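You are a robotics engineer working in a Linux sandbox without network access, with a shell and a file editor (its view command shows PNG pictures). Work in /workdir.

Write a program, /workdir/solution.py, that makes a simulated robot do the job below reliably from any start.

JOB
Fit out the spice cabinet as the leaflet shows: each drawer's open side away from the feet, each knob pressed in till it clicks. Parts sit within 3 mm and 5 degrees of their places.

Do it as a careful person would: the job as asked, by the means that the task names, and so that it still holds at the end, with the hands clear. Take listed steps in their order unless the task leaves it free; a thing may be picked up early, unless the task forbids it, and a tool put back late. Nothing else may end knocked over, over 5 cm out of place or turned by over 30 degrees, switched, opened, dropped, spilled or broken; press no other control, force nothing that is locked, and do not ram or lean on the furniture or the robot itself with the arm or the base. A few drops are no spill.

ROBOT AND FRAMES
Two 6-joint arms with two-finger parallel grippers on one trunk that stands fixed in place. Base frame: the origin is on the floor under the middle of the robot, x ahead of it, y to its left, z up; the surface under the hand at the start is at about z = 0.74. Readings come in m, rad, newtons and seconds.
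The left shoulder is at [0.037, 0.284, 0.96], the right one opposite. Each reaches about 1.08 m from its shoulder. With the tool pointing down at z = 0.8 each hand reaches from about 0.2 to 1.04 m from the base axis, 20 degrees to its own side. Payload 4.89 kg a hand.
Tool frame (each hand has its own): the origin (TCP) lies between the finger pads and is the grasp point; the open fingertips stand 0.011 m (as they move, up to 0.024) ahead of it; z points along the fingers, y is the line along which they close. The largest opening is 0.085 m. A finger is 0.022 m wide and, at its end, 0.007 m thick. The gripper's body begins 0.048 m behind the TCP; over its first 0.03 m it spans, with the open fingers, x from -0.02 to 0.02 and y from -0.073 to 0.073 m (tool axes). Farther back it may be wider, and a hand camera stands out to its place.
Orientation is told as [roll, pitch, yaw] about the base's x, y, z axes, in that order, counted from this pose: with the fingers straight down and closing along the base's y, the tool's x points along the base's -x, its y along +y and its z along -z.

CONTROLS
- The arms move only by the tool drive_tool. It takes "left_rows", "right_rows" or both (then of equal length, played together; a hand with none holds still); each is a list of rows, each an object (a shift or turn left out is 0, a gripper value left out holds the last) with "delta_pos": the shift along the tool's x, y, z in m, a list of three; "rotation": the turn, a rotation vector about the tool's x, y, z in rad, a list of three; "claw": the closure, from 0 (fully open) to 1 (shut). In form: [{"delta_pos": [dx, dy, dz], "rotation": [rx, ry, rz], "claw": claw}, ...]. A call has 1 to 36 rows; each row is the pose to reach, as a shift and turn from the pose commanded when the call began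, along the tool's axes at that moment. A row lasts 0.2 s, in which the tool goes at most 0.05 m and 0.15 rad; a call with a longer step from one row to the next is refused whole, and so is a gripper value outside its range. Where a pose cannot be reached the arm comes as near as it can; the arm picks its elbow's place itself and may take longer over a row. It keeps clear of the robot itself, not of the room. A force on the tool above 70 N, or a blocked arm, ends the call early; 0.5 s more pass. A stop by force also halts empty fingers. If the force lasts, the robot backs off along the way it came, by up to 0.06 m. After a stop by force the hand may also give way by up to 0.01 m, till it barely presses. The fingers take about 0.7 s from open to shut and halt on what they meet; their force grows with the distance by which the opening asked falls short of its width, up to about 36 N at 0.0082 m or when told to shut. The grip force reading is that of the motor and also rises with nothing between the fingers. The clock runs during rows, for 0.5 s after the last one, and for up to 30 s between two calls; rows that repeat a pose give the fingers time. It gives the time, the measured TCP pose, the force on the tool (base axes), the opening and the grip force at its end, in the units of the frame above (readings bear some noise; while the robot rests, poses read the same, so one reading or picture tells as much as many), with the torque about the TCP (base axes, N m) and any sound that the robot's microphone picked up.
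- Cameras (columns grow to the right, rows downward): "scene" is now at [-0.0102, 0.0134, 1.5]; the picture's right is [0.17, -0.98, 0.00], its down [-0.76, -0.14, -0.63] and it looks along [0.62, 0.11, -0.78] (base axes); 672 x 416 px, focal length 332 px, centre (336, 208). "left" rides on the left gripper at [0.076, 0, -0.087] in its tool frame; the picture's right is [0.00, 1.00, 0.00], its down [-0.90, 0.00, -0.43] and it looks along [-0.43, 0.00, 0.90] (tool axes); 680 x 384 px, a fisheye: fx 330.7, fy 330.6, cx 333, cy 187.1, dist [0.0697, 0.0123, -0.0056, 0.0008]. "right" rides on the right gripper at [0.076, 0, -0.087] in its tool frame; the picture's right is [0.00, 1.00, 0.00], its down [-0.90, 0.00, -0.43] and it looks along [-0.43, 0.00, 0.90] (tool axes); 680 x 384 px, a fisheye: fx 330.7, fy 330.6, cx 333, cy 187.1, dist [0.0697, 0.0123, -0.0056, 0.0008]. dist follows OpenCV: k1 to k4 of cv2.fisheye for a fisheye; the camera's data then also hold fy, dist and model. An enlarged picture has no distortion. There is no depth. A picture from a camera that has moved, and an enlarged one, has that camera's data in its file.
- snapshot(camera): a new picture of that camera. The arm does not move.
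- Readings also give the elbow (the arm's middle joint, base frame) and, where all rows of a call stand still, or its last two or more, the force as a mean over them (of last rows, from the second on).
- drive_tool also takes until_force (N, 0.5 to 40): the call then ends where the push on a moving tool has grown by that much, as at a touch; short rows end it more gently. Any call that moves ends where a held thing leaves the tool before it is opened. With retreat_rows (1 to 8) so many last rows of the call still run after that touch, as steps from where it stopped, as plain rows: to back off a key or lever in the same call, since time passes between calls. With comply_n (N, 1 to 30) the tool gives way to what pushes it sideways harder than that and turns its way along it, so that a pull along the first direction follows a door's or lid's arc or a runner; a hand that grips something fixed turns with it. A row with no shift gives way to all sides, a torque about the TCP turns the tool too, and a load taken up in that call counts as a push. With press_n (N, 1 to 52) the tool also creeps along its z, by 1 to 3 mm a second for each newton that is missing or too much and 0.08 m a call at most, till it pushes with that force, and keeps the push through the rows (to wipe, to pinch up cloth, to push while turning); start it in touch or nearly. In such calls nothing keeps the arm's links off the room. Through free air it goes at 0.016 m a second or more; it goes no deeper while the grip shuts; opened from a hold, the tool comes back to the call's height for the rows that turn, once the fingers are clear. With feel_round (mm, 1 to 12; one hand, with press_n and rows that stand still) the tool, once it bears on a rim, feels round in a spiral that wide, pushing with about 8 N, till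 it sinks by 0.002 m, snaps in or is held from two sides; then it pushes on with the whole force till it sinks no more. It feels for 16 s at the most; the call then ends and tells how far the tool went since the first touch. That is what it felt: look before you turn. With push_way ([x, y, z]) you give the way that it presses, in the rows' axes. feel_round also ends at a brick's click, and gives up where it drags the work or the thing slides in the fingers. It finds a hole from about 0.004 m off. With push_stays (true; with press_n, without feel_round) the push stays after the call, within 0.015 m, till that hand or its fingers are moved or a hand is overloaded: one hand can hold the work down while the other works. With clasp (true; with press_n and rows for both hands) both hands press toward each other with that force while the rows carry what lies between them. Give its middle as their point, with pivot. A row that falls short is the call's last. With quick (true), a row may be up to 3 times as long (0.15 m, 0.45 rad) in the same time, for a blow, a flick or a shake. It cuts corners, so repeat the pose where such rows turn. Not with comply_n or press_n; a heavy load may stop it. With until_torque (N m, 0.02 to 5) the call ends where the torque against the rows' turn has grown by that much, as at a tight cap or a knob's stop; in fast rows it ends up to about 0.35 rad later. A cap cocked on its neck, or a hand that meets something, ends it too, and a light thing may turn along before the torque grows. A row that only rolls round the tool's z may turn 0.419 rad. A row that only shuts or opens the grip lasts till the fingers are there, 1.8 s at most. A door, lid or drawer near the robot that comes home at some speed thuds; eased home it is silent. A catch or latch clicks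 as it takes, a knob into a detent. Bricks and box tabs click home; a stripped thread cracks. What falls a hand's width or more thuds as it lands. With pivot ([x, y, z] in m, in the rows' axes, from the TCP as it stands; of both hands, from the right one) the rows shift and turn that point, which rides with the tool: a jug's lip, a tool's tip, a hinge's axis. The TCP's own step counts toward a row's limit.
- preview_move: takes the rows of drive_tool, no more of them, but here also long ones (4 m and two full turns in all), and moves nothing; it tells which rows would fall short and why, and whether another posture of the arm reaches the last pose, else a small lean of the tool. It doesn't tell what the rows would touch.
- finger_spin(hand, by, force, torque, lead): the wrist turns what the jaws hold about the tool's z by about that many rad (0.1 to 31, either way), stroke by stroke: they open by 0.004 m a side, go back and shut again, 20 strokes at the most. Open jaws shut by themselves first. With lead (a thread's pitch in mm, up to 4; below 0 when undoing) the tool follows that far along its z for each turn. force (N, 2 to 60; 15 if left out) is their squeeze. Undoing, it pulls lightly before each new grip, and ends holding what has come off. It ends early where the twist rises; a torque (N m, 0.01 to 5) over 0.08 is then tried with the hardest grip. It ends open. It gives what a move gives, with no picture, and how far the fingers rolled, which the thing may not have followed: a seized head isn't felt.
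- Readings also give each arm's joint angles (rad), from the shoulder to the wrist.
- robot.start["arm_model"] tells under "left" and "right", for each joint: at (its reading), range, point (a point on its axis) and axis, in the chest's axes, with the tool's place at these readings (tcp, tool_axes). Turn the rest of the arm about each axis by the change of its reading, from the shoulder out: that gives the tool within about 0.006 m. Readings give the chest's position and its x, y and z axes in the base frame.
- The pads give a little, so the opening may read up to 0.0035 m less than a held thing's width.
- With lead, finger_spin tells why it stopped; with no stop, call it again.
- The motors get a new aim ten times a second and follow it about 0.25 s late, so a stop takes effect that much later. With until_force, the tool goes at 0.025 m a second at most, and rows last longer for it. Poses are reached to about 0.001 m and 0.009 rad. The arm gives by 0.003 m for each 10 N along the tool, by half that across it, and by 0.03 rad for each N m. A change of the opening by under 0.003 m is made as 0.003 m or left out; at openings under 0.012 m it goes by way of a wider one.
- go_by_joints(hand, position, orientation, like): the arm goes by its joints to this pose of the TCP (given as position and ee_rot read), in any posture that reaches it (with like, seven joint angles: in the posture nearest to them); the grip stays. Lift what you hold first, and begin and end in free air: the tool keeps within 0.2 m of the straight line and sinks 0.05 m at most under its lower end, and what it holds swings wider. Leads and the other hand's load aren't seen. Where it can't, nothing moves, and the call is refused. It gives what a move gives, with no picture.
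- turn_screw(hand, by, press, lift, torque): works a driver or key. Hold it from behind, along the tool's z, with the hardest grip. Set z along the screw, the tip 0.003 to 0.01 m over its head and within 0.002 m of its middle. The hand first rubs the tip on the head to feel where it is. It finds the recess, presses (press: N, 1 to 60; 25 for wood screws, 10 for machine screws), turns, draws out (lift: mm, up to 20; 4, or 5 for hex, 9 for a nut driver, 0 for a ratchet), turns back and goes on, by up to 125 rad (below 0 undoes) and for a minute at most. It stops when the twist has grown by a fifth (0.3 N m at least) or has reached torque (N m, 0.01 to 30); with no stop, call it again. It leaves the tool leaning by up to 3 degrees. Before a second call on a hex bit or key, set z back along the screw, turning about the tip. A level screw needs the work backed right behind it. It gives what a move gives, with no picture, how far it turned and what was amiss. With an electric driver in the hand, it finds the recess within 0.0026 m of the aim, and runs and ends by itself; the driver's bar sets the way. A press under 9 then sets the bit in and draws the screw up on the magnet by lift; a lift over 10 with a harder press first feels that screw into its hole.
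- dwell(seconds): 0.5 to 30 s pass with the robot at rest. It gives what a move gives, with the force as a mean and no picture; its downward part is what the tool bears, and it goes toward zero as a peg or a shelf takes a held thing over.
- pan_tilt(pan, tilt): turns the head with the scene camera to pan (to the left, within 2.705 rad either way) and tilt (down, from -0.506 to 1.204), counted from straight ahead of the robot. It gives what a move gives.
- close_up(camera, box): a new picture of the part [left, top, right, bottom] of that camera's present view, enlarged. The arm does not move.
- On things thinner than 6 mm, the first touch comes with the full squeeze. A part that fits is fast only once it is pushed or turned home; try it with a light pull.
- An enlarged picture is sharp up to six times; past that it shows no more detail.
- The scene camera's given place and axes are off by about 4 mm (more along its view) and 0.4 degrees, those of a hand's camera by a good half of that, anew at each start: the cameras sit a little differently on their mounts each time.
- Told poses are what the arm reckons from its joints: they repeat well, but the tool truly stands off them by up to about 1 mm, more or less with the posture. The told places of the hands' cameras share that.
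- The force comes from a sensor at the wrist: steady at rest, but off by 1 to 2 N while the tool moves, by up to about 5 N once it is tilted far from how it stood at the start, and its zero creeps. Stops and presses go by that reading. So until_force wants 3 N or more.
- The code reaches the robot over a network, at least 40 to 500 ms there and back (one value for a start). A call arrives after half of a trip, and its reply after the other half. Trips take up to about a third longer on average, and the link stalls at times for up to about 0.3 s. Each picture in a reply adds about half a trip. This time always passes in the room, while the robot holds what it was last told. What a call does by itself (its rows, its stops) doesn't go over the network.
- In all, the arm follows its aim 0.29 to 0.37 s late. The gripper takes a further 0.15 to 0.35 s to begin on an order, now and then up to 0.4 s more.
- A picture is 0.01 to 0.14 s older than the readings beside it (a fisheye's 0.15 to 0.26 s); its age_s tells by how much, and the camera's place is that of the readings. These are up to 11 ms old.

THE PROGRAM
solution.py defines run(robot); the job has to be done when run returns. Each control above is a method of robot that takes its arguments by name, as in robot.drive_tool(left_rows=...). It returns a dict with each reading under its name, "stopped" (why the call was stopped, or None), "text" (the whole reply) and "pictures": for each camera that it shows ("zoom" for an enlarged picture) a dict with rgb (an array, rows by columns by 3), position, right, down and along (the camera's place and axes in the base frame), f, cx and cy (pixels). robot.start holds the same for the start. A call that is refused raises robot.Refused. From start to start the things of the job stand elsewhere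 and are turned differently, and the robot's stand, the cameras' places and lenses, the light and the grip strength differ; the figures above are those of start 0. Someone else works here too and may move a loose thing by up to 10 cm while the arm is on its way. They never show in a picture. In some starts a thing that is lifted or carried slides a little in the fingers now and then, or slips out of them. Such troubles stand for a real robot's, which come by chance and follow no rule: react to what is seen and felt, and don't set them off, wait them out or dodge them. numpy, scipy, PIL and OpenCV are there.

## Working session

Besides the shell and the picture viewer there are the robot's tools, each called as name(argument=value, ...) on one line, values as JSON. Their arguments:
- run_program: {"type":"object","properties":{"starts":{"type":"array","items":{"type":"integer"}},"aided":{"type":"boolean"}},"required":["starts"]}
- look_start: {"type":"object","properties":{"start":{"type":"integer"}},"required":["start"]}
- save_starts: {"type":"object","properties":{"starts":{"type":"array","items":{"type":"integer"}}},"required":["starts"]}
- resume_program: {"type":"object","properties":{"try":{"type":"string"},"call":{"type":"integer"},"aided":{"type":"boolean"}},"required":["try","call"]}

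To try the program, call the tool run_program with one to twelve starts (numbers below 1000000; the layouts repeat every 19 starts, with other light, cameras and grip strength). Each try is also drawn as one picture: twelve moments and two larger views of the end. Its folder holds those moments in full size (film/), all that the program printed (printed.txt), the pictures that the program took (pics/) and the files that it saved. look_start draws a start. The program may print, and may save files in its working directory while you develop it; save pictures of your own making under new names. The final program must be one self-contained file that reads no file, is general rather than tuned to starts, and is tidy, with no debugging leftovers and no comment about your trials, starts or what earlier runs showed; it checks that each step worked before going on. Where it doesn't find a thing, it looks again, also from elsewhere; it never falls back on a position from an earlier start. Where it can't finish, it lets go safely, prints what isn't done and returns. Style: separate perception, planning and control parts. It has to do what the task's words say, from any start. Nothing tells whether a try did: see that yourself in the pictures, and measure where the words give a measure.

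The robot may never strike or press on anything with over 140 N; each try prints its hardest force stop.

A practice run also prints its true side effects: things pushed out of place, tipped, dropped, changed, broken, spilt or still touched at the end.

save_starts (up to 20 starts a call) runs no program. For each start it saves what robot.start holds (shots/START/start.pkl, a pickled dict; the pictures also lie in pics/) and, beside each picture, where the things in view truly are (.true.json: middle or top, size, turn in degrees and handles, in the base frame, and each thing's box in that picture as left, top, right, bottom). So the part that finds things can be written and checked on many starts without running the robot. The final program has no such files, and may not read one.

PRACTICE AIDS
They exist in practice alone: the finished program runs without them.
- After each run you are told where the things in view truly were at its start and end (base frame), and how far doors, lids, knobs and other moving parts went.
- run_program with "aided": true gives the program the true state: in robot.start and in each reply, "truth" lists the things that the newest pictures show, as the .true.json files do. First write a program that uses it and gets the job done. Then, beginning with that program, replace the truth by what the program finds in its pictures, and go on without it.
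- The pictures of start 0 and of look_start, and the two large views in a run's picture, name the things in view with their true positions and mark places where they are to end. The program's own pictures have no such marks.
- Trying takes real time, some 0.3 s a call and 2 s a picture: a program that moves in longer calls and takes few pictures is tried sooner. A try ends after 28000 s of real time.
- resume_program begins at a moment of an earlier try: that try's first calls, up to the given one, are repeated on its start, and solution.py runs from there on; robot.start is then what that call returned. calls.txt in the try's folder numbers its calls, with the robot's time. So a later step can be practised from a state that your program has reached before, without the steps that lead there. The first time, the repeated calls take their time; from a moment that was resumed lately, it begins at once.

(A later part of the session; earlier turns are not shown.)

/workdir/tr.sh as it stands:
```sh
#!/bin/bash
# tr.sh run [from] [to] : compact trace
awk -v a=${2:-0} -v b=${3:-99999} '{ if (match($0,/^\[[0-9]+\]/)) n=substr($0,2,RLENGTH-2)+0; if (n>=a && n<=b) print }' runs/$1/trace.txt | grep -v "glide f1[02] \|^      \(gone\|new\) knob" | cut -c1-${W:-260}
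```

run_program(starts=[4,5,6,7,9,12], aided=true)

```text
start 4: the program ran to its end; ended at 2553 s after 1520 calls; force stops 0; side effects: none; picture: runs/018_start4/film.png
truly, at the start (base frame, m): three-groove shelf middle [0.735, -0.275, 0.784], turned -90.0 degrees; one-groove shelf middle [0.675, -0.275, 0.784], turned -90.0 degrees; partition middle [0.595, -0.205, 0.784], turned -90.0 degrees; partition middle [0.595, -0.275, 0.784], turned -90.0 degrees; partition middle [0.595, -0.345, 0.784], turned -90.0 degrees; small spice drawer middle [0.725, 0.368, 0.787], turned -90.0 degrees; small spice drawer middle [0.725, 0.275, 0.787], turned -90.0 degrees; small spice drawer middle [0.808, 0.078, 0.784], turned -164.0 degrees; medium spice drawer middle [0.625, 0.34, 0.787], turned -90.0 degrees; medium spice drawer middle [0.611, 0.218, 0.787], turned 47.0 degrees; long spice drawer middle [0.479, 0.304, 0.787], turned -103.0 degrees; peg knob middle [0.465, -0.019, 0.76], turned 52.0 degrees; peg knob middle [0.606, -0.163, 0.76], turned 11.0 degrees; peg knob middle [0.49, -0.174, 0.761], turned -168.0 degrees; peg knob middle [0.555, -0.16, 0.76], turned 45.0 degrees; peg knob middle [0.538, -0.332, 0.76], turned 23.0 degrees
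truly, at the end (base frame, m): three-groove shelf middle [0.681, -0.003, 0.79], turned -179.0 degrees; one-groove shelf middle [0.681, 0.053, 0.79], turned -179.0 degrees; partition middle [0.713, -0.03, 0.79], turned -180.0 degrees; partition middle [0.65, -0.031, 0.79], turned -180.0 degrees; partition middle [0.681, 0.025, 0.79], turned -179.0 degrees; small spice drawer middle [0.745, -0.03, 0.795], turned -180.0 degrees; small spice drawer middle [0.682, -0.031, 0.795], turned -179.0 degrees; small spice drawer middle [0.618, -0.031, 0.795], turned -179.0 degrees; medium spice drawer middle [0.633, 0.025, 0.795], turned -180.0 degrees; medium spice drawer middle [0.729, 0.025, 0.795], turned -180.0 degrees; long spice drawer middle [0.682, 0.081, 0.795], turned -180.0 degrees; peg knob middle [0.729, 0.025, 0.841], turned 129.0 degrees; peg knob middle [0.682, -0.031, 0.841], turned -172.0 degrees; peg knob middle [0.745, -0.03, 0.841], turned 88.0 degrees; peg knob middle [0.633, 0.025, 0.841], turned -159.0 degrees; peg knob middle [0.618, -0.031, 0.841], turned -137.0 degrees
the three-groove shelf in the hand does not face as it should
the small drawer is not where it was seen
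the knob is not where it was seen
the knob is not where it was seen
the knob is not where it was seen
The cabinet is fitted out.

start 5: the program ran to its end; ended at 2221 s after 1295 calls; force stops 0; side effects: none; picture: runs/018_start5/film.png
truly, at the start (base frame, m): three-groove shelf middle [0.585, -0.275, 0.784], turned -90.0 degrees; one-groove shelf middle [0.525, -0.275, 0.784], turned -90.0 degrees; partition middle [0.445, -0.205, 0.784], turned -90.0 degrees; partition middle [0.445, -0.275, 0.784], turned -90.0 degrees; partition middle [0.445, -0.345, 0.784], turned -90.0 degrees; small spice drawer middle [0.575, 0.368, 0.787], turned -90.0 degrees; small spice drawer middle [0.575, 0.275, 0.787], turned -90.0 degrees; small spice drawer middle [0.667, 0.07, 0.778], turned -95.0 degrees; medium spice drawer middle [0.475, 0.34, 0.787], turned -90.0 degrees; medium spice drawer middle [0.475, 0.21, 0.787], turned -90.0 degrees; long spice drawer middle [0.375, 0.265, 0.787], turned -90.0 degrees; peg knob middle [0.336, -0.098, 0.76], turned 72.0 degrees; peg knob middle [0.492, -0.158, 0.76], turned -114.0 degrees; peg knob middle [0.442, -0.152, 0.76], turned 152.0 degrees; peg knob middle [0.408, -0.237, 0.76], turned 97.0 degrees; peg knob middle [0.389, -0.334, 0.76], turned 4.0 degrees
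truly, at the end (base frame, m): three-groove shelf middle [0.505, -0.001, 0.79], turned -90.0 degrees; one-groove shelf middle [0.449, -0.002, 0.79], turned -90.0 degrees; partition middle [0.533, -0.033, 0.79], turned -90.0 degrees; partition middle [0.477, -0.001, 0.79], turned -89.0 degrees; partition middle [0.533, 0.031, 0.79], turned -90.0 degrees; small spice drawer middle [0.533, -0.001, 0.795], turned -90.0 degrees; small spice drawer middle [0.532, 0.063, 0.795], turned -90.0 degrees; small spice drawer middle [0.533, -0.065, 0.795], turned -90.0 degrees; medium spice drawer middle [0.477, -0.05, 0.795], turned -90.0 degrees; medium spice drawer middle [0.476, 0.047, 0.795], turned -89.0 degrees; long spice drawer middle [0.421, -0.003, 0.795], turned -90.0 degrees; peg knob middle [0.533, -0.001, 0.841], turned -14.0 degrees; peg knob middle [0.532, 0.063, 0.841], turned -22.0 degrees; peg knob middle [0.476, 0.047, 0.841], turned 107.0 degrees; peg knob middle [0.477, -0.05, 0.841], turned 97.0 degrees; peg knob middle [0.533, -0.065, 0.841], turned -66.0 degrees
the partition does not go in
the medium drawer has slipped
the medium drawer is no longer where it was
the medium drawer has slipped
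The cabinet is fitted out.

start 6: the program ran to its end; ended at 2319 s after 1285 calls; force stops 0; side effects: none; picture: runs/018_start6/film.png
truly, at the start (base frame, m): three-groove shelf middle [0.685, -0.275, 0.784], turned -90.0 degrees; one-groove shelf middle [0.625, -0.275, 0.784], turned -90.0 degrees; partition middle [0.545, -0.205, 0.784], turned -90.0 degrees; partition middle [0.545, -0.275, 0.784], turned -90.0 degrees; partition middle [0.545, -0.345, 0.784], turned -90.0 degrees; small spice drawer middle [0.635, 0.372, 0.787], turned -2.0 degrees; small spice drawer middle [0.649, 0.278, 0.787], turned -109.0 degrees; small spice drawer middle [0.77, 0.057, 0.781], turned -64.0 degrees; medium spice drawer middle [0.425, 0.324, 0.787], turned -92.0 degrees; medium spice drawer middle [0.551, 0.204, 0.787], turned 167.0 degrees; long spice drawer middle [0.423, 0.168, 0.787], turned -85.0 degrees; peg knob middle [0.439, -0.169, 0.76], turned 64.0 degrees; peg knob middle [0.489, -0.223, 0.76], turned 127.0 degrees; peg knob middle [0.412, -0.236, 0.76], turned 78.0 degrees; peg knob middle [0.572, -0.143, 0.76], turned 20.0 degrees; peg knob middle [0.726, -0.269, 0.76], turned 30.0 degrees
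truly, at the end (base frame, m): three-groove shelf middle [0.608, 0.0, 0.79], turned -90.0 degrees; one-groove shelf middle [0.553, 0.0, 0.79], turned -90.0 degrees; partition middle [0.58, 0.0, 0.79], turned -90.0 degrees; partition middle [0.637, 0.032, 0.79], turned 90.0 degrees; partition middle [0.637, -0.032, 0.79], turned -90.0 degrees; small spice drawer middle [0.636, 0.064, 0.795], turned -90.0 degrees; small spice drawer middle [0.636, -0.064, 0.795], turned -90.0 degrees; small spice drawer middle [0.636, -0.001, 0.795], turned -90.0 degrees; medium spice drawer middle [0.58, -0.047, 0.795], turned -90.0 degrees; medium spice drawer middle [0.58, 0.048, 0.795], turned -90.0 degrees; long spice drawer middle [0.525, 0.001, 0.795], turned -90.0 degrees; peg knob middle [0.525, 0.001, 0.841], turned 120.0 degrees; peg knob middle [0.58, -0.047, 0.841], turned 34.0 degrees; peg knob middle [0.58, 0.048, 0.841], turned 12.0 degrees; peg knob middle [0.636, 0.064, 0.841], turned 159.0 degrees; peg knob middle [0.636, -0.064, 0.841], turned -38.0 degrees
the small drawer has slipped
the knob is not where it was seen
the knob is not where it was seen
the fingers did not get hold of the knob
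The cabinet is fitted out.

start 7: the program ran to its end; ended at 1797 s after 1010 calls; force stops 0; side effects: none; picture: runs/018_start7/film.png
truly, at the start (base frame, m): three-groove shelf middle [0.735, -0.225, 0.784], turned -90.0 degrees; one-groove shelf middle [0.675, -0.225, 0.784], turned -90.0 degrees; partition middle [0.595, -0.155, 0.784], turned -90.0 degrees; partition middle [0.595, -0.225, 0.784], turned -90.0 degrees; partition middle [0.595, -0.295, 0.784], turned -90.0 degrees; small spice drawer middle [0.695, 0.42, 0.787], turned 101.0 degrees; small spice drawer middle [0.725, 0.325, 0.787], turned -90.0 degrees; small spice drawer middle [0.786, 0.034, 0.787], turned -118.0 degrees; medium spice drawer middle [0.625, 0.39, 0.787], turned -90.0 degrees; medium spice drawer middle [0.625, 0.26, 0.787], turned -90.0 degrees; long spice drawer middle [0.472, 0.245, 0.787], turned 93.0 degrees; peg knob middle [0.672, -0.1, 0.76], turned -56.0 degrees; peg knob middle [0.492, -0.009, 0.76], turned 49.0 degrees; peg knob middle [0.577, -0.196, 0.76], turned -105.0 degrees; peg knob middle [0.479, -0.151, 0.76], turned 11.0 degrees; peg knob middle [0.597, -0.105, 0.76], turned -29.0 degrees
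truly, at the end (base frame, m): three-groove shelf middle [0.658, 0.05, 0.79], turned -90.0 degrees; one-groove shelf middle [0.602, 0.05, 0.79], turned -90.0 degrees; partition middle [0.686, 0.082, 0.79], turned -90.0 degrees; partition middle [0.63, 0.05, 0.79], turned 90.0 degrees; partition middle [0.686, 0.018, 0.79], turned -90.0 degrees; small spice drawer middle [0.686, 0.113, 0.795], turned -90.0 degrees; small spice drawer middle [0.687, -0.015, 0.795], turned -90.0 degrees; small spice drawer middle [0.685, 0.05, 0.795], turned -90.0 degrees; medium spice drawer middle [0.629, 0.097, 0.795], turned -90.0 degrees; medium spice drawer middle [0.63, 0.002, 0.795], turned -90.0 degrees; long spice drawer middle [0.574, 0.05, 0.795], turned -90.0 degrees; peg knob middle [0.685, 0.05, 0.841], turned -107.0 degrees; peg knob middle [0.63, 0.002, 0.841], turned 124.0 degrees; peg knob middle [0.629, 0.097, 0.841], turned 2.0 degrees; peg knob middle [0.574, 0.05, 0.841], turned 42.0 degrees; peg knob middle [0.686, 0.113, 0.841], turned -102.0 degrees
the fingers did not get hold of the knob
The cabinet is fitted out.

start 9: the program ran to its end; ended at 3015 s after 1555 calls; force stops 0; side effects: none; picture: runs/018_start9/film.png
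truly, at the start (base frame, m): three-groove shelf middle [0.585, -0.125, 0.784], turned -90.0 degrees; one-groove shelf middle [0.525, -0.125, 0.784], turned -90.0 degrees; partition middle [0.445, -0.055, 0.784], turned -90.0 degrees; partition middle [0.445, -0.125, 0.784], turned -90.0 degrees; partition middle [0.445, -0.195, 0.784], turned -90.0 degrees; small spice drawer middle [0.575, 0.518, 0.787], turned -90.0 degrees; small spice drawer middle [0.547, 0.417, 0.787], turned 107.0 degrees; small spice drawer middle [0.675, 0.24, 0.769], turned -178.0 degrees; medium spice drawer middle [0.475, 0.49, 0.787], turned -90.0 degrees; medium spice drawer middle [0.475, 0.36, 0.787], turned -90.0 degrees; long spice drawer middle [0.336, 0.443, 0.787], turned 61.0 degrees; peg knob middle [0.339, 0.182, 0.76], turned -2.0 degrees; peg knob middle [0.331, 0.081, 0.76], turned 38.0 degrees; peg knob middle [0.434, -0.089, 0.76], turned -13.0 degrees; peg knob middle [0.316, -0.166, 0.76], turned -54.0 degrees; peg knob middle [0.385, -0.048, 0.76], turned -97.0 degrees
truly, at the end (base frame, m): three-groove shelf middle [0.508, 0.15, 0.79], turned -90.0 degrees; one-groove shelf middle [0.452, 0.149, 0.79], turned -90.0 degrees; partition middle [0.536, 0.118, 0.79], turned 90.0 degrees; partition middle [0.48, 0.149, 0.79], turned -90.0 degrees; partition middle [0.537, 0.182, 0.79], turned -90.0 degrees; small spice drawer middle [0.537, 0.086, 0.795], turned -90.0 degrees; small spice drawer middle [0.536, 0.149, 0.795], turned -90.0 degrees; small spice drawer middle [0.536, 0.214, 0.795], turned -90.0 degrees; medium spice drawer middle [0.481, 0.101, 0.795], turned -90.0 degrees; medium spice drawer middle [0.481, 0.197, 0.795], turned -90.0 degrees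; long spice drawer middle [0.424, 0.149, 0.795], turned -90.0 degrees; peg knob middle [0.424, 0.149, 0.841], turned -174.0 degrees; peg knob middle [0.481, 0.197, 0.841], turned -62.0 degrees; peg knob middle [0.536, 0.214, 0.841], turned -121.0 degrees; peg knob middle [0.536, 0.149, 0.841], turned -21.0 degrees; peg knob middle [0.481, 0.101, 0.841], turned -99.0 degrees
the small drawer is not where it was seen
the small drawer has slipped
the left arm has no clear way
the right arm has no clear way
the knob is not where it was seen
The cabinet is fitted out.

start 12: the program ran to its end; ended at 2117 s after 1294 calls; force stops 0; side effects: none; picture: runs/018_start12/film.png
truly, at the start (base frame, m): three-groove shelf middle [0.735, -0.225, 0.784], turned -90.0 degrees; one-groove shelf middle [0.675, -0.225, 0.784], turned -90.0 degrees; partition middle [0.595, -0.155, 0.784], turned -90.0 degrees; partition middle [0.595, -0.225, 0.784], turned -90.0 degrees; partition middle [0.595, -0.295, 0.784], turned -90.0 degrees; small spice drawer middle [0.725, 0.418, 0.787], turned -90.0 degrees; small spice drawer middle [0.725, 0.325, 0.787], turned -90.0 degrees; small spice drawer middle [0.803, 0.048, 0.784], turned 11.0 degrees; medium spice drawer middle [0.625, 0.39, 0.787], turned -90.0 degrees; medium spice drawer middle [0.541, 0.211, 0.787], turned -177.0 degrees; long spice drawer middle [0.494, 0.354, 0.787], turned 63.0 degrees; peg knob middle [0.48, 0.076, 0.76], turned 1.0 degrees; peg knob middle [0.644, -0.118, 0.76], turned 9.0 degrees; peg knob middle [0.482, -0.221, 0.76], turned -12.0 degrees; peg knob middle [0.47, -0.032, 0.76], turned 15.0 degrees; peg knob middle [0.607, -0.188, 0.76], turned -109.0 degrees
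truly, at the end (base frame, m): three-groove shelf middle [0.662, 0.052, 0.79], turned -91.0 degrees; one-groove shelf middle [0.606, 0.052, 0.79], turned -91.0 degrees; partition middle [0.69, 0.019, 0.79], turned 89.0 degrees; partition middle [0.69, 0.083, 0.79], turned -91.0 degrees; partition middle [0.633, 0.052, 0.79], turned -90.0 degrees; small spice drawer middle [0.69, 0.052, 0.795], turned -90.0 degrees; small spice drawer middle [0.69, 0.115, 0.795], turned -91.0 degrees; small spice drawer middle [0.689, -0.013, 0.795], turned -91.0 degrees; medium spice drawer middle [0.633, 0.004, 0.795], turned -91.0 degrees; medium spice drawer middle [0.635, 0.1, 0.795], turned -91.0 degrees; long spice drawer middle [0.577, 0.052, 0.795], turned -91.0 degrees; peg knob middle [0.69, 0.115, 0.841], turned 45.0 degrees; peg knob middle [0.633, 0.004, 0.841], turned 109.0 degrees; peg knob middle [0.635, 0.1, 0.841], turned -84.0 degrees; peg knob middle [0.69, 0.052, 0.841], turned -176.0 degrees; peg knob middle [0.689, -0.013, 0.841], turned -80.0 degrees
the partition does not go in
The cabinet is fitted out.
```

```bash
cd /workdir && for s in 4 5 6 7 9 12; do echo "== $s"; W=200 ./tr.sh 018_start$s | grep "calibrated\|bearings\| ! .*stopped\|carcass \|MISHAP\|DRAG\|SEARCH\|END" | cut -c1-190; done
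```

```text
== 4
[24] calibrated left [631.5,0.1,825.6] [2.4,0.0,1.0] [-0.05 -0.17  0.44]
[39] calibrated right [629.5,-0.2,824.6] [-1.0,-3.7,1.2] [-0.15  0.18 -0.09]
[57] bearings [630.5,-0.1,825.1] ['[-1.0,-0.2,-0.5]', '[1.0,0.2,0.5]'] ['mat', 'leaflet', 'rack', 'holder', 'holder', 'holder', 'holder', 'holder']
[112]    carcass False [0.0,0.0,0.0][-0.0,0.0,-0.0] sup0.06
[160] MISHAP in insert the three-groove shelf in the hand does not face as it should
[169]    carcass False [0.0,0.0,0.0][-0.0,-0.0,-0.0] sup0.10
[313]    carcass False [0.0,0.0,0.0][-0.0,0.0,0.0] sup0.20
[318]    carcass False [0.0,0.0,0.0][-0.0,0.0,0.0] sup0.15
[323]    carcass True [1.8,1.7,-0.0][-0.0,0.0,0.6] sup0.94
[346]    carcass False [0.0,0.0,0.0][0.0,-0.0,-0.0] sup0.25
[351]    carcass False [0.0,0.0,0.0][0.0,-0.0,-0.0] sup0.33
[352]    carcass False [0.0,0.0,0.0][-0.0,0.0,0.0] sup0.53
[356]    carcass True [0.3,-0.4,0.0][-0.0,-0.0,0.3] sup0.64
[414]    carcass True [-3.1,-1.9,-0.0][0.0,-0.0,0.3] sup0.91
[458]    carcass True [-0.1,1.1,0.0][0.0,-0.0,-0.1] sup0.76
[548] MISHAP in attempt the small drawer is not where it was seen
[550]    carcass True [1.0,-0.0,0.0][0.0,-0.0,0.0] sup0.82
[571]    carcass True [-0.7,-0.1,0.0][0.0,-0.0,-0.1] sup0.79
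[618]    carcass True [0.7,0.0,0.0][0.0,-0.0,0.0] sup0.78
[664]    carcass True [-1.0,-0.0,-0.0][0.0,-0.0,-0.0] sup0.97
[692]  SEARCH
[744]  SEARCH
[824]    carcass True [0.0,-0.5,0.0][0.0,-0.0,-0.3] sup0.94
[870]    carcass True [0.2,0.5,0.0][0.0,-0.0,0.3] sup0.86
[979]    carcass True [0.9,0.4,0.0][0.0,-0.0,0.3] sup0.97
[1017]    carcass True [-1.1,0.0,-0.0][0.0,-0.0,-0.0] sup0.89
[1081]    carcass True [1.0,0.1,0.0][0.0,-0.0,0.0] sup0.96
[1176]  DRAG knob [444.0,-319.0,749.0] tilt74.6 b0.78
[1197] MISHAP in attempt the knob is not where it was seen
[1217] MISHAP in attempt the knob is not where it was seen
[1219]    carcass True [-0.5,-0.3,-0.0][0.0,-0.0,-0.1] sup0.93
[1252] MISHAP in attempt the knob is not where it was seen
[1254]    carcass True [0.8,0.3,0.0][0.0,-0.0,0.1] sup0.92
[1295]    carcass True [-0.6,-0.0,0.0][0.0,-0.0,-0.1] sup0.83
[1464]  DRAG knob [679.0,-278.0,763.0] tilt178.9 b0.64
[1520] END cpu361
== 5
[28] calibrated left [479.4,-0.1,824.9] [0.9,-0.6,-1.2] [0.05 0.21 0.05]
[47] calibrated right [479.6,-0.3,824.6] [1.6,-1.3,-1.4] [-0.05 -0.14 -0.13]
[65] bearings [479.5,-0.2,824.8] ['[0.1,-0.1,-0.2]', '[-0.1,0.1,0.2]'] ['mat', 'leaflet', 'rack', 'holder', 'holder', 'holder', 'holder', 'holder']
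[80]    carcass True [0.5,0.2,-0.0][-0.0,-0.0,0.1] sup0.95
[192]    carcass True [-1.0,0.0,0.0][-0.0,0.0,-0.0] sup0.99
[293] MISHAP in insert the partition does not go in
[302]    carcass True [-2.2,-1.5,-0.0][-0.0,0.0,0.5] sup0.99
[448]  DRAG partition [589.0,180.0,776.0] tilt89.8 b0.94 ~partition e[0.1,1.1,1.6] tilt90 dyaw-148.8
[514]  DRAG partition [590.0,180.0,775.0] tilt89.9 b0.90 ~partition e[-0.3,1.2,0.9] tilt90 dyaw109.1
[583]  DRAG partition [589.0,180.0,775.0] tilt90.5 b0.93 ~partition e[0.1,0.6,1.4] tilt90 dyaw1.9
[648]  DRAG partition [589.0,179.0,776.0] tilt89.8 b0.93 ~partition e[0.5,0.3,1.6] tilt90 dyaw-166.2
[832]    ! drive_tool stopped in row 3 (left hand): the held thing left the tool; the commanded pose is now the measured one [] t1.5 after lift-off ['[474.0,211.0,865.0]']
[832] MISHAP in glide the medium drawer has slipped
[849] MISHAP in take the medium drawer is no longer where it was
[912]    ! drive_tool stopped in row 3 (left hand): the held thing left the tool; the commanded pose is now the measured one [] t1.4 after lift-off ['[476.0,211.0,865.0]']
[912] MISHAP in glide the medium drawer has slipped
[1022]    carcass True [-0.5,0.1,0.0][-0.0,-0.0,0.0] sup0.95
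[1295] END cpu201
== 6
[24] calibrated left [579.9,1.5,824.1] [0.9,2.2,-2.0] [ 0.04  0.12 -0.04]
[39] calibrated right [579.9,0.1,825.1] [-2.2,-0.7,4.4] [-0.21  0.05 -0.5 ]
[57] bearings [579.9,0.8,824.6] ['[-0.0,-0.7,0.5]', '[0.0,0.7,-0.5]'] ['mat', 'leaflet', 'rack', 'holder', 'holder', 'holder', 'holder', 'holder']
[370]    ! drive_tool stopped in row 18 (left hand): the held thing left the tool; the commanded pose is now the measured one [] t5.6 after lift-off ['[629.0,2.0,921.0]']
[370] MISHAP in insert the small drawer has slipped
[620] MISHAP in attempt the knob is not where it was seen
[656] MISHAP in attempt the knob is not where it was seen
[712] MISHAP in take the fingers did not get hold of the knob
[823]  DRAG knob [439.0,-169.0,760.0] tilt94.1 b0.83 ~peg knob e[0.1,0.4,-0.4] tilt93 dyaw159.8
[897]  DRAG knob [439.0,-170.0,760.0] tilt93.2 b0.76 ~peg knob e[0.0,-0.8,-0.2] tilt93 dyaw160.2
[913]  DRAG knob [439.0,-171.0,758.0] tilt79.5 b0.79 ~peg knob e[0.2,-0.5,0.2] tilt80 dyaw48.2
[930]  DRAG knob [439.0,-171.0,758.0] tilt75.5 b0.85 ~peg knob e[0.4,0.3,-0.0] tilt76 dyaw57.9
[948]  DRAG knob [440.0,-170.0,758.0] tilt76.2 b0.83 ~peg knob e[-0.4,-0.2,-0.1] tilt76 dyaw27.0
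[964]  DRAG knob [440.0,-170.0,758.0] tilt74.8 b0.81 ~peg knob e[-0.2,-0.4,-0.5] tilt76 dyaw26.5
[980]  DRAG knob [440.0,-171.0,758.0] tilt75.4 b0.80 ~peg knob e[0.1,-0.6,0.3] tilt76 dyaw26.5
[996]  DRAG knob [440.0,-171.0,758.0] tilt75.3 b0.78 ~peg knob e[-0.3,-0.9,-0.1] tilt76 dyaw26.8
[1014]  DRAG knob [440.0,-171.0,758.0] tilt74.8 b0.80 ~peg knob e[-0.4,-0.6,-0.2] tilt76 dyaw27.3
[1030]  DRAG knob [439.0,-170.0,758.0] tilt75.9 b0.86 ~peg knob e[-0.6,-0.1,-0.2] tilt76 dyaw26.5
[1046]  DRAG knob [438.0,-170.0,758.0] tilt76.1 b0.83 ~peg knob e[-0.7,-0.0,-0.4] tilt76 dyaw25.9
[1062]  DRAG knob [438.0,-170.0,758.0] tilt75.7 b0.78 ~peg knob e[0.1,-0.5,-0.2] tilt76 dyaw26.3
[1079]  DRAG knob [438.0,-171.0,758.0] tilt75.5 b0.77 ~peg knob e[-0.5,-0.6,-0.2] tilt76 dyaw26.4
[1095]  DRAG knob [439.0,-170.0,758.0] tilt76.3 b0.78 ~peg knob e[-0.3,-0.2,0.1] tilt76 dyaw26.4
[1113]  DRAG knob [438.0,-170.0,758.0] tilt75.9 b0.84 ~peg knob e[-0.1,0.7,-0.1] tilt76 dyaw26.1
[1129]  DRAG knob [438.0,-171.0,758.0] tilt75.1 b0.76 ~peg knob e[-0.2,-0.8,0.4] tilt76 dyaw27.0
[1146]  DRAG knob [437.0,-170.0,758.0] tilt76.1 b0.85 ~peg knob e[0.2,0.6,0.1] tilt76 dyaw26.3
[1164]  DRAG knob [438.0,-170.0,758.0] tilt76.6 b0.77 ~peg knob e[0.8,1.2,-0.5] tilt76 dyaw25.7
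[1181]  DRAG knob [438.0,-170.0,758.0] tilt75.5 b0.87 ~peg knob e[0.7,0.7,-0.4] tilt76 dyaw26.0
[1200]  DRAG knob [437.0,-170.0,758.0] tilt76.8 b0.78 ~peg knob e[0.0,0.6,0.1] tilt76 dyaw25.9
[1218]  DRAG knob [437.0,-170.0,758.0] tilt75.6 b0.83 ~peg knob e[0.0,0.8,-0.3] tilt76 dyaw26.5
[1235]  DRAG knob [425.0,-172.0,757.0] tilt76.4 b0.82 ~peg knob e[0.4,0.8,-0.9] tilt76 dyaw166.0
[1285] END cpu301
== 7
[24] calibrated left [630.4,50.9,824.5] [1.2,1.4,-1.3] [ 0.22 -0.    0.71]
[39] calibrated right [629.4,49.7,824.8] [2.6,-3.7,-3.0] [-0.06  0.22 -0.37]
[57] bearings [629.9,50.3,824.7] ['[-0.5,-0.6,0.1]', '[0.5,0.6,-0.1]'] ['mat', 'leaflet', 'rack', 'holder', 'holder', 'holder', 'holder', 'holder']
[122]    carcass True [-0.0,-0.9,-0.0][-0.0,-0.0,0.2] sup0.92
[560]    carcass True [-0.7,-0.1,-0.0][-0.0,0.0,0.1] sup0.96
[841] MISHAP in take the fingers did not get hold of the knob
[893]  DRAG knob [484.0,-137.0,761.0] tilt93.7 b0.87 ~peg knob e[0.4,-1.0,0.5] tilt93 dyaw0.5
[910]  DRAG knob [484.0,-135.0,760.0] tilt93.7 b0.80 ~peg knob e[0.9,-0.1,-0.0] tilt93 dyaw-0.5
[926]  DRAG knob [483.0,-136.0,760.0] tilt86.7 b0.85 ~peg knob e[1.0,-0.8,1.3] tilt87 dyaw178.9
[942]  DRAG knob [481.0,-137.0,759.0] tilt75.5 b0.84 ~peg knob e[0.2,-0.8,1.2] tilt76 dyaw177.3
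[1010] END cpu160
== 9
[24] calibrated left [480.7,150.2,824.6] [0.3,4.1,2.5] [ 0.19 -0.03  0.57]
[43] calibrated right [480.3,150.0,825.0] [4.0,3.0,-5.3] [0.04 0.28 0.07]
[61] bearings [480.5,150.1,824.8] ['[-0.2,-0.1,0.2]', '[0.2,0.1,-0.2]'] ['mat', 'leaflet', 'rack', 'holder', 'holder', 'holder', 'holder', 'holder']
[285] MISHAP in attempt the small drawer is not where it was seen
[354]    ! drive_tool stopped in row 10 (left hand): the held thing left the tool; the commanded pose is now the measured one ['heard: thud'] t9.2 after lift-off ['[631.0,395.0,1184.0]']
[354] MISHAP in insert the small drawer has slipped
[438]  SEARCH
[616] MISHAP in insert the left arm has no clear way
[690]    carcass True [-0.5,0.0,-0.0][-0.0,-0.0,0.1] sup0.96
[733]  DRAG knob [337.0,81.0,759.0] tilt93.8 b0.90 ~peg knob e[0.7,0.5,-0.7] tilt93 dyaw170.4
[750]  DRAG knob [342.0,186.0,760.0] tilt93.6 b0.82 ~peg knob e[-0.0,1.2,0.2] tilt93 dyaw9.0
[769]  DRAG knob [349.0,102.0,765.0] tilt178.1 b0.74 ~peg knob e[0.9,0.3,0.5] tilt180 dyaw-22.1
[933]    carcass False [0.0,0.0,0.0][0.0,0.0,0.0] sup0.38
[938]    carcass False [0.0,0.0,0.0][0.0,0.0,0.0] sup0.41
[994]    carcass False [0.0,0.0,0.0][0.0,0.0,0.0] sup0.41
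[999]    carcass False [0.0,0.0,0.0][0.0,0.0,0.0] sup0.50
[1004]    carcass False [0.0,0.0,0.0][0.0,0.0,0.0] sup0.55
[1031]  DRAG knob [342.0,197.0,759.0] tilt94.3 b0.79 ~peg knob e[-0.9,2.0,-0.6] tilt93 dyaw0.6
[1048]  DRAG knob [338.0,209.0,756.0] tilt74.5 b0.71 ~peg knob e[-2.5,0.5,-2.0] tilt76 dyaw-169.9
[1065]  DRAG knob [349.0,102.0,765.0] tilt178.6 b0.75 ~peg knob e[1.4,0.3,1.0] tilt180 dyaw-102.5
[1136]  DRAG knob [339.0,211.0,756.0] tilt76.7 b0.80 ~peg knob e[-0.6,0.5,-1.6] tilt76 dyaw-166.6
[1152]  DRAG knob [339.0,211.0,757.0] tilt77.3 b0.77 ~peg knob e[-1.1,0.9,-0.6] tilt76 dyaw-166.7
[1175]  DRAG knob [348.0,169.0,762.0] tilt178.2 b0.64 ~peg knob e[0.4,2.2,-1.7] tilt180 dyaw-42.6
[1196]  DRAG knob [349.0,169.0,764.0] tilt179.1 b0.69 ~peg knob e[-0.4,1.4,-0.3] tilt180 dyaw-6.9
[1215]  DRAG knob [343.0,143.0,759.0] tilt74.8 b0.84 ~peg knob e[0.9,-0.1,0.8] tilt76 dyaw5.5
[1234]  DRAG knob [338.0,162.0,763.0] tilt155.1 b0.85 ~peg knob e[-0.0,0.9,-1.2] tilt153 dyaw138.0
[1253]  DRAG knob [340.0,143.0,759.0] tilt74.6 b0.88 ~peg knob e[0.9,-0.1,1.0] tilt75 dyaw14.5
[1271]  DRAG knob [340.0,143.0,759.0] tilt75.5 b0.77 ~peg knob e[0.8,0.2,0.7] tilt76 dyaw14.9
[1289]  DRAG knob [338.0,169.0,763.0] tilt178.7 b0.67 ~peg knob e[-0.5,0.8,-1.3] tilt180 dyaw11.6
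[1307]  DRAG knob [334.0,143.0,759.0] tilt75.1 b0.79 ~peg knob e[0.9,0.2,0.8] tilt76 dyaw26.3
[1328] MISHAP in attempt the knob is not where it was seen
[1342]  DRAG knob [350.0,91.0,764.0] tilt179.3 b0.85 ~peg knob e[0.8,0.7,-0.2] tilt180 dyaw-120.8
[1358]  DRAG knob [351.0,91.0,764.0] tilt179.3 b0.83 ~peg knob e[0.7,0.7,-0.0] tilt180 dyaw-110.9
[1374]  DRAG knob [351.0,90.0,764.0] tilt179.4 b0.85 ~peg knob e[0.7,0.2,0.3] tilt180 dyaw-115.1
[1398]  DRAG knob [351.0,90.0,750.0] tilt26.4 b0.74 ~peg knob e[-4.3,5.5,-14.1] tilt154 dyaw77.8
[1417]  DRAG knob [351.0,65.0,758.0] tilt74.8 b0.88 ~peg knob e[0.6,0.8,0.3] tilt76 dyaw173.2
[1439]  DRAG knob [349.0,65.0,758.0] tilt74.7 b0.85 ~peg knob e[1.2,0.5,-0.2] tilt76 dyaw177.3
[1458]  DRAG knob [343.0,89.0,765.0] tilt178.7 b0.83 ~peg knob e[0.8,0.6,0.7] tilt180 dyaw172.0
[1474]  DRAG knob [343.0,88.0,763.0] tilt179.4 b0.85 ~peg knob e[1.0,0.2,-0.6] tilt180 dyaw-179.8
[1490]  DRAG knob [343.0,88.0,750.0] tilt23.4 b0.76 ~peg knob e[1.6,-6.5,-13.8] tilt153 dyaw176.0
[1508]  DRAG knob [337.0,113.0,758.0] tilt74.7 b0.94 ~peg knob e[0.9,1.0,0.3] tilt76 dyaw-2.4
[1555] END cpu598
== 12
[24] calibrated left [629.3,49.9,824.9] [-2.1,-0.3,3.4] [ 0.36 -0.34  0.1 ]
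[39] calibrated right [630.6,51.0,824.5] [2.0,0.5,-0.9] [-0.1  -0.02  0.35]
[57] bearings [629.9,50.4,824.7] ['[0.6,0.5,-0.2]', '[-0.6,-0.5,0.2]'] ['mat', 'leaflet', 'rack', 'holder', 'holder', 'holder', 'holder', 'holder']
[463] MISHAP in insert the partition does not go in
[603]    carcass True [1.4,1.1,0.0][0.0,0.0,-0.3] sup0.99
[625]    carcass True [0.6,0.4,0.0][0.0,0.0,-0.2] sup0.97
[649]    carcass True [1.0,0.7,0.0][0.0,0.0,-0.3] sup0.98
[1241]  SEARCH
[1294] END cpu126
```

View /workdir/runs/018_start4/film.png

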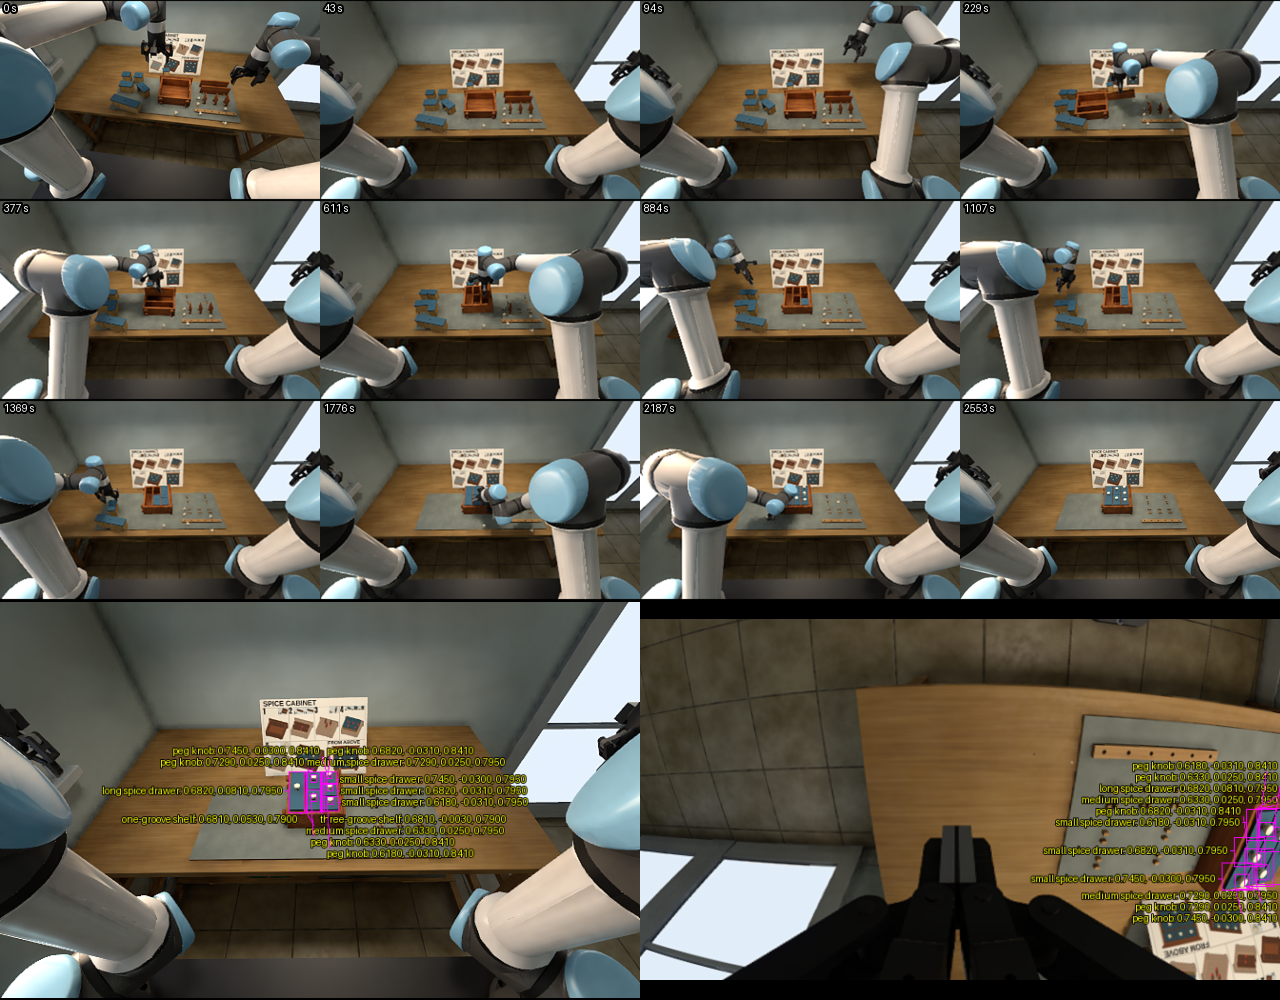

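```bash
cd /workdir && wc -l src/*.py && cat tr.sh && W=170 ./tr.sh 018_start4 40 200 | head -150
```

```text
   123 src/a_geometry.py
   321 src/b_models.py
   395 src/c_perception.py
   547 src/d_scene.py
    64 src/e_kinematics.py
   325 src/f_planning.py
   192 src/g_control.py
   438 src/h_job.py
  2405 total
#!/bin/bash
# tr.sh run [from] [to] : compact trace
awk -v a=${2:-0} -v b=${3:-99999} '{ if (match($0,/^\[[0-9]+\]/)) n=substr($0,2,RLENGTH-2)+0; if (n>=a && n<=b) print }' runs/$1/trace.txt | grep -v "glide f1[02] \|^      \(gone\|new\) knob" | cut -c1-${W:-260}
[57]  update 57s 
      new long drawer [478.0,302.0,786.0] tilt3.8 b0.97 ~long spice d e[-1.5,-2.4,-0.9] tilt0 dyaw179.6 
      new medium drawer [614.0,219.0,787.0] tilt1.5 b0.78 ~medium spice e[2.5,0.9,-0.2] tilt0 dyaw179.0 
      new medium drawer [626.0,341.0,784.0] tilt0.6 b0.84 ~medium spice e[1.4,0.9,-3.1] tilt0 dyaw0.1 
      new small drawer [726.0,272.0,786.0] tilt0.4 b0.78 ~small spice  e[1.0,-3.1,-0.6] tilt0 dyaw-0.4 
      new small drawer [727.0,367.0,786.0] tilt3.7 b0.71 ~small spice  e[2.4,-1.1,-1.4] tilt0 dyaw-0.2 
      new small drawer [816.0,79.0,778.0] tilt2.4 b0.78 ~small spice  e[7.6,1.2,-5.7] tilt15 dyaw-1.3 
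      new partition [595.0,-205.0,784.0] tilt0.4 b0.80 ~partition e[0.5,0.1,0.4] tilt0 dyaw0.5 
      new one-groove shelf [677.0,-275.0,782.0] tilt0.8 b0.93 ~one-groove s e[2.3,-0.4,-1.9] tilt0 dyaw0.2 
      new partition [595.0,-275.0,788.0] tilt1.5 b0.84 ~partition e[0.0,-0.3,3.9] tilt0 dyaw-0.2 
      new one-groove shelf [738.0,-276.0,784.0] tilt2.5 b0.88 ~three-groove e[3.1,-1.3,-0.4] tilt0 dyaw0.4 
      new partition [599.0,-345.0,786.0] tilt0.5 b0.80 ~partition e[4.2,-0.4,2.1] tilt0 dyaw179.6 
[57] bearings [630.5,-0.1,825.1] ['[-1.0,-0.2,-0.5]', '[1.0,0.2,0.5]'] ['mat', 'leaflet', 'rack', 'holder', 'holder', 'holder', 'holder', 'holder']
[57] ATTEMPT one-groove shelf [602.5,-0.1,825.1] cpu62
[61]  update 3s
[61]  refine True one-groove shelf [675.0,-274.0,785.0] tilt0.6 b0.92 ~one-groove s e[-0.2,0.7,1.4] tilt0 dyaw0.2
[61]  take right c0.0 w10 pick1(cam-0.0) place0 rel0.0
[67]    taken gap9.9 refit [3.0,-0.3,-0.4][-0.1,0.9,0.6] off [0.1,0.0,0.0][0.0,-0.2,0.0]
[71]    align right [-1.6,-0.2,0.3][0.0,0.0,-0.3] sup1.00 n 102
[71]    align scene [-0.2,-0.1,0.3][0.0,0.0,-0.0] sup0.94 n 210
[71]    in_hand [0.3,-2.3,1.3][0.3,-0.1,-0.0] one-groove shelf [604.0,-0.0,874.0] tilt0.4 b0.91 ~one-groove s e[1.5,-0.1,-0.2] tilt0 dyaw-0.2 ['0.91', '0.99']
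[88]    feel True 15 ..-1>0.3,0.4,-0.2 ..-1>0.3,0.3,-0.1 ..-1>0.2,0.3,-0.5 ..-1>0.3,0.3,-0.5 ..-1>0.4,0.3,-0.6 ..-1>1.0,0.8,1.0 ..-1>1.4,0.8,1.7 +1.-1>-0.1,1.0,0.5 ..-1>-
[95]    pressed 0.2
[98]    inspect one-groove shelf [602.0,0.0,790.0] tilt0.0 b1.00 ~one-groove s e[0.5,0.5,0.1] tilt0 dyaw-0.4 [-0.2,0.5,-0.0][0.0,-0.0,-0.3]
[98] ATTEMPT three-groove shelf [658.7,-0.1,825.1] cpu67
[104]  update 2s 
[104]  refine True three-groove shelf [736.0,-273.0,784.0] tilt0.9 b0.89 ~three-groove e[1.1,1.5,-0.4] tilt0 dyaw0.2
[104]  take right c0.0 w10 pick1(cam+0.0) place0 rel0.0
[110]    taken gap9.9 refit [2.3,-0.6,-0.0][0.1,0.7,0.5] off [0.7,0.0,0.6][0.0,0.2,0.0]
[112]    carcass False [0.0,0.0,0.0][-0.0,0.0,-0.0] sup0.06
[115]    align right [0.0,0.0,-0.0][-0.0,-0.0,-0.0] sup0.00 n 0
[115]    align scene [-0.1,-0.0,-0.1][0.0,0.0,0.0] sup0.98 n 87
[115]    in_hand [-3.6,-2.7,24.9][1.1,7.5,-0.4] three-groove shelf [660.0,1.0,851.0] tilt8.0 b0.91 ~three-groove e[3.4,3.9,-2.7] tilt8 dyaw0.5 ['0.91', '0.65']
[119]    align right [-1.9,0.2,-0.0][0.0,-0.0,-0.2] sup0.95 n 106
[119]    align scene [0.1,-0.0,-0.3][-0.0,0.0,0.0] sup0.95 n 153
[119]    in_hand [4.4,0.5,1.3][-0.2,0.3,0.2] three-groove shelf [648.0,195.0,874.0] tilt0.2 b0.84 ~three-groove e[0.5,0.0,-0.8] tilt1 dyaw0.4 ['0.84', '0.97']
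[154]    feel True 34 ..-1>-0.0,-0.2,-0.1 ..-1>0.1,-0.6,-0.1 ..-1>0.2,-0.5,-0.5 ..-1>0.3,-0.6,-0.6 ..-1>0.4,-0.6,-0.6 ..-1>0.6,-0.3,0.1 ..-1>0.8,-0.4,2.2 ..-1>0.9,-1.0,4.
[160]    align right [-1.8,0.2,-0.1][0.0,-0.0,-0.2] sup0.95 n 133
[160]    align scene [0.1,0.1,-0.3][-0.0,-0.0,0.0] sup0.96 n 142
[160]    in_hand [-1.5,0.1,10.0][-0.1,-2.9,-0.6] three-groove shelf [648.0,199.0,865.0] tilt3.0 b0.66 ~three-groove e[1.3,-9.0,-14.6] tilt24 dyaw0.7 ['0.66', '0.29']
[160] MISHAP in insert the three-groove shelf in the hand does not face as it should
[160]  UNLOAD
[163]    in_hand [8.1,-0.4,4.8][-0.2,-21.8,-0.2] three-groove shelf [679.0,-47.0,805.0] tilt21.9 b0.52 ['0.52']
[165]    glide f4 left [1.6,-3.9,19.7] F [-0.5 -0.3  0.8]
[167]    put down three-groove shelf [682.0,-45.0,802.0] tilt0.7 b1.00
[169]    carcass False [0.0,0.0,0.0][-0.0,-0.0,-0.0] sup0.10
[170]  LOOK_ROUND [682.0,-45.0,802.0]
[178]    traced 6s three-groove shelf [679.0,23.0,828.0] tilt25.9 b0.91 ~three-groove e[0.1,-0.4,-0.0] tilt26 dyaw0.5
[178]  update 27s 
      gone one-groove shelf [678.0,-52.0,804.0] tilt1.3 b0.29 
      new three-groove shelf [679.0,23.0,828.0] tilt25.9 b0.91 ~three-groove e[0.1,-0.4,-0.0] tilt26 dyaw0.5
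[178] ATTEMPT three-groove shelf [681.1,3.9,825.1] cpu101
[185]  update 2s 
[185]  refine True three-groove shelf [679.0,22.0,828.0] tilt25.6 b0.87 ~three-groove e[0.1,-0.5,0.0] tilt26 dyaw-0.1
[185]  take left c0.2 w10 pick11(cam+0.2) place15 rel0.0
[191]    taken gap9.9 refit [0.3,0.9,0.1][-0.3,0.0,0.2] off [0.4,0.0,0.1][0.0,0.2,0.0]
[195]    align left [-0.2,-0.6,0.7][0.0,0.0,0.3] sup0.96 n 99
[195]    align scene [-0.0,-0.0,-0.2][0.0,-0.0,-0.0] sup0.97 n 170
[195]    in_hand [0.4,1.4,1.0][-0.1,0.2,0.6] three-groove shelf [682.0,3.0,875.0] tilt0.4 b0.94 ~three-groove e[0.4,0.4,-0.2] tilt1 dyaw-0.1 ['0.94', '0.93']
```

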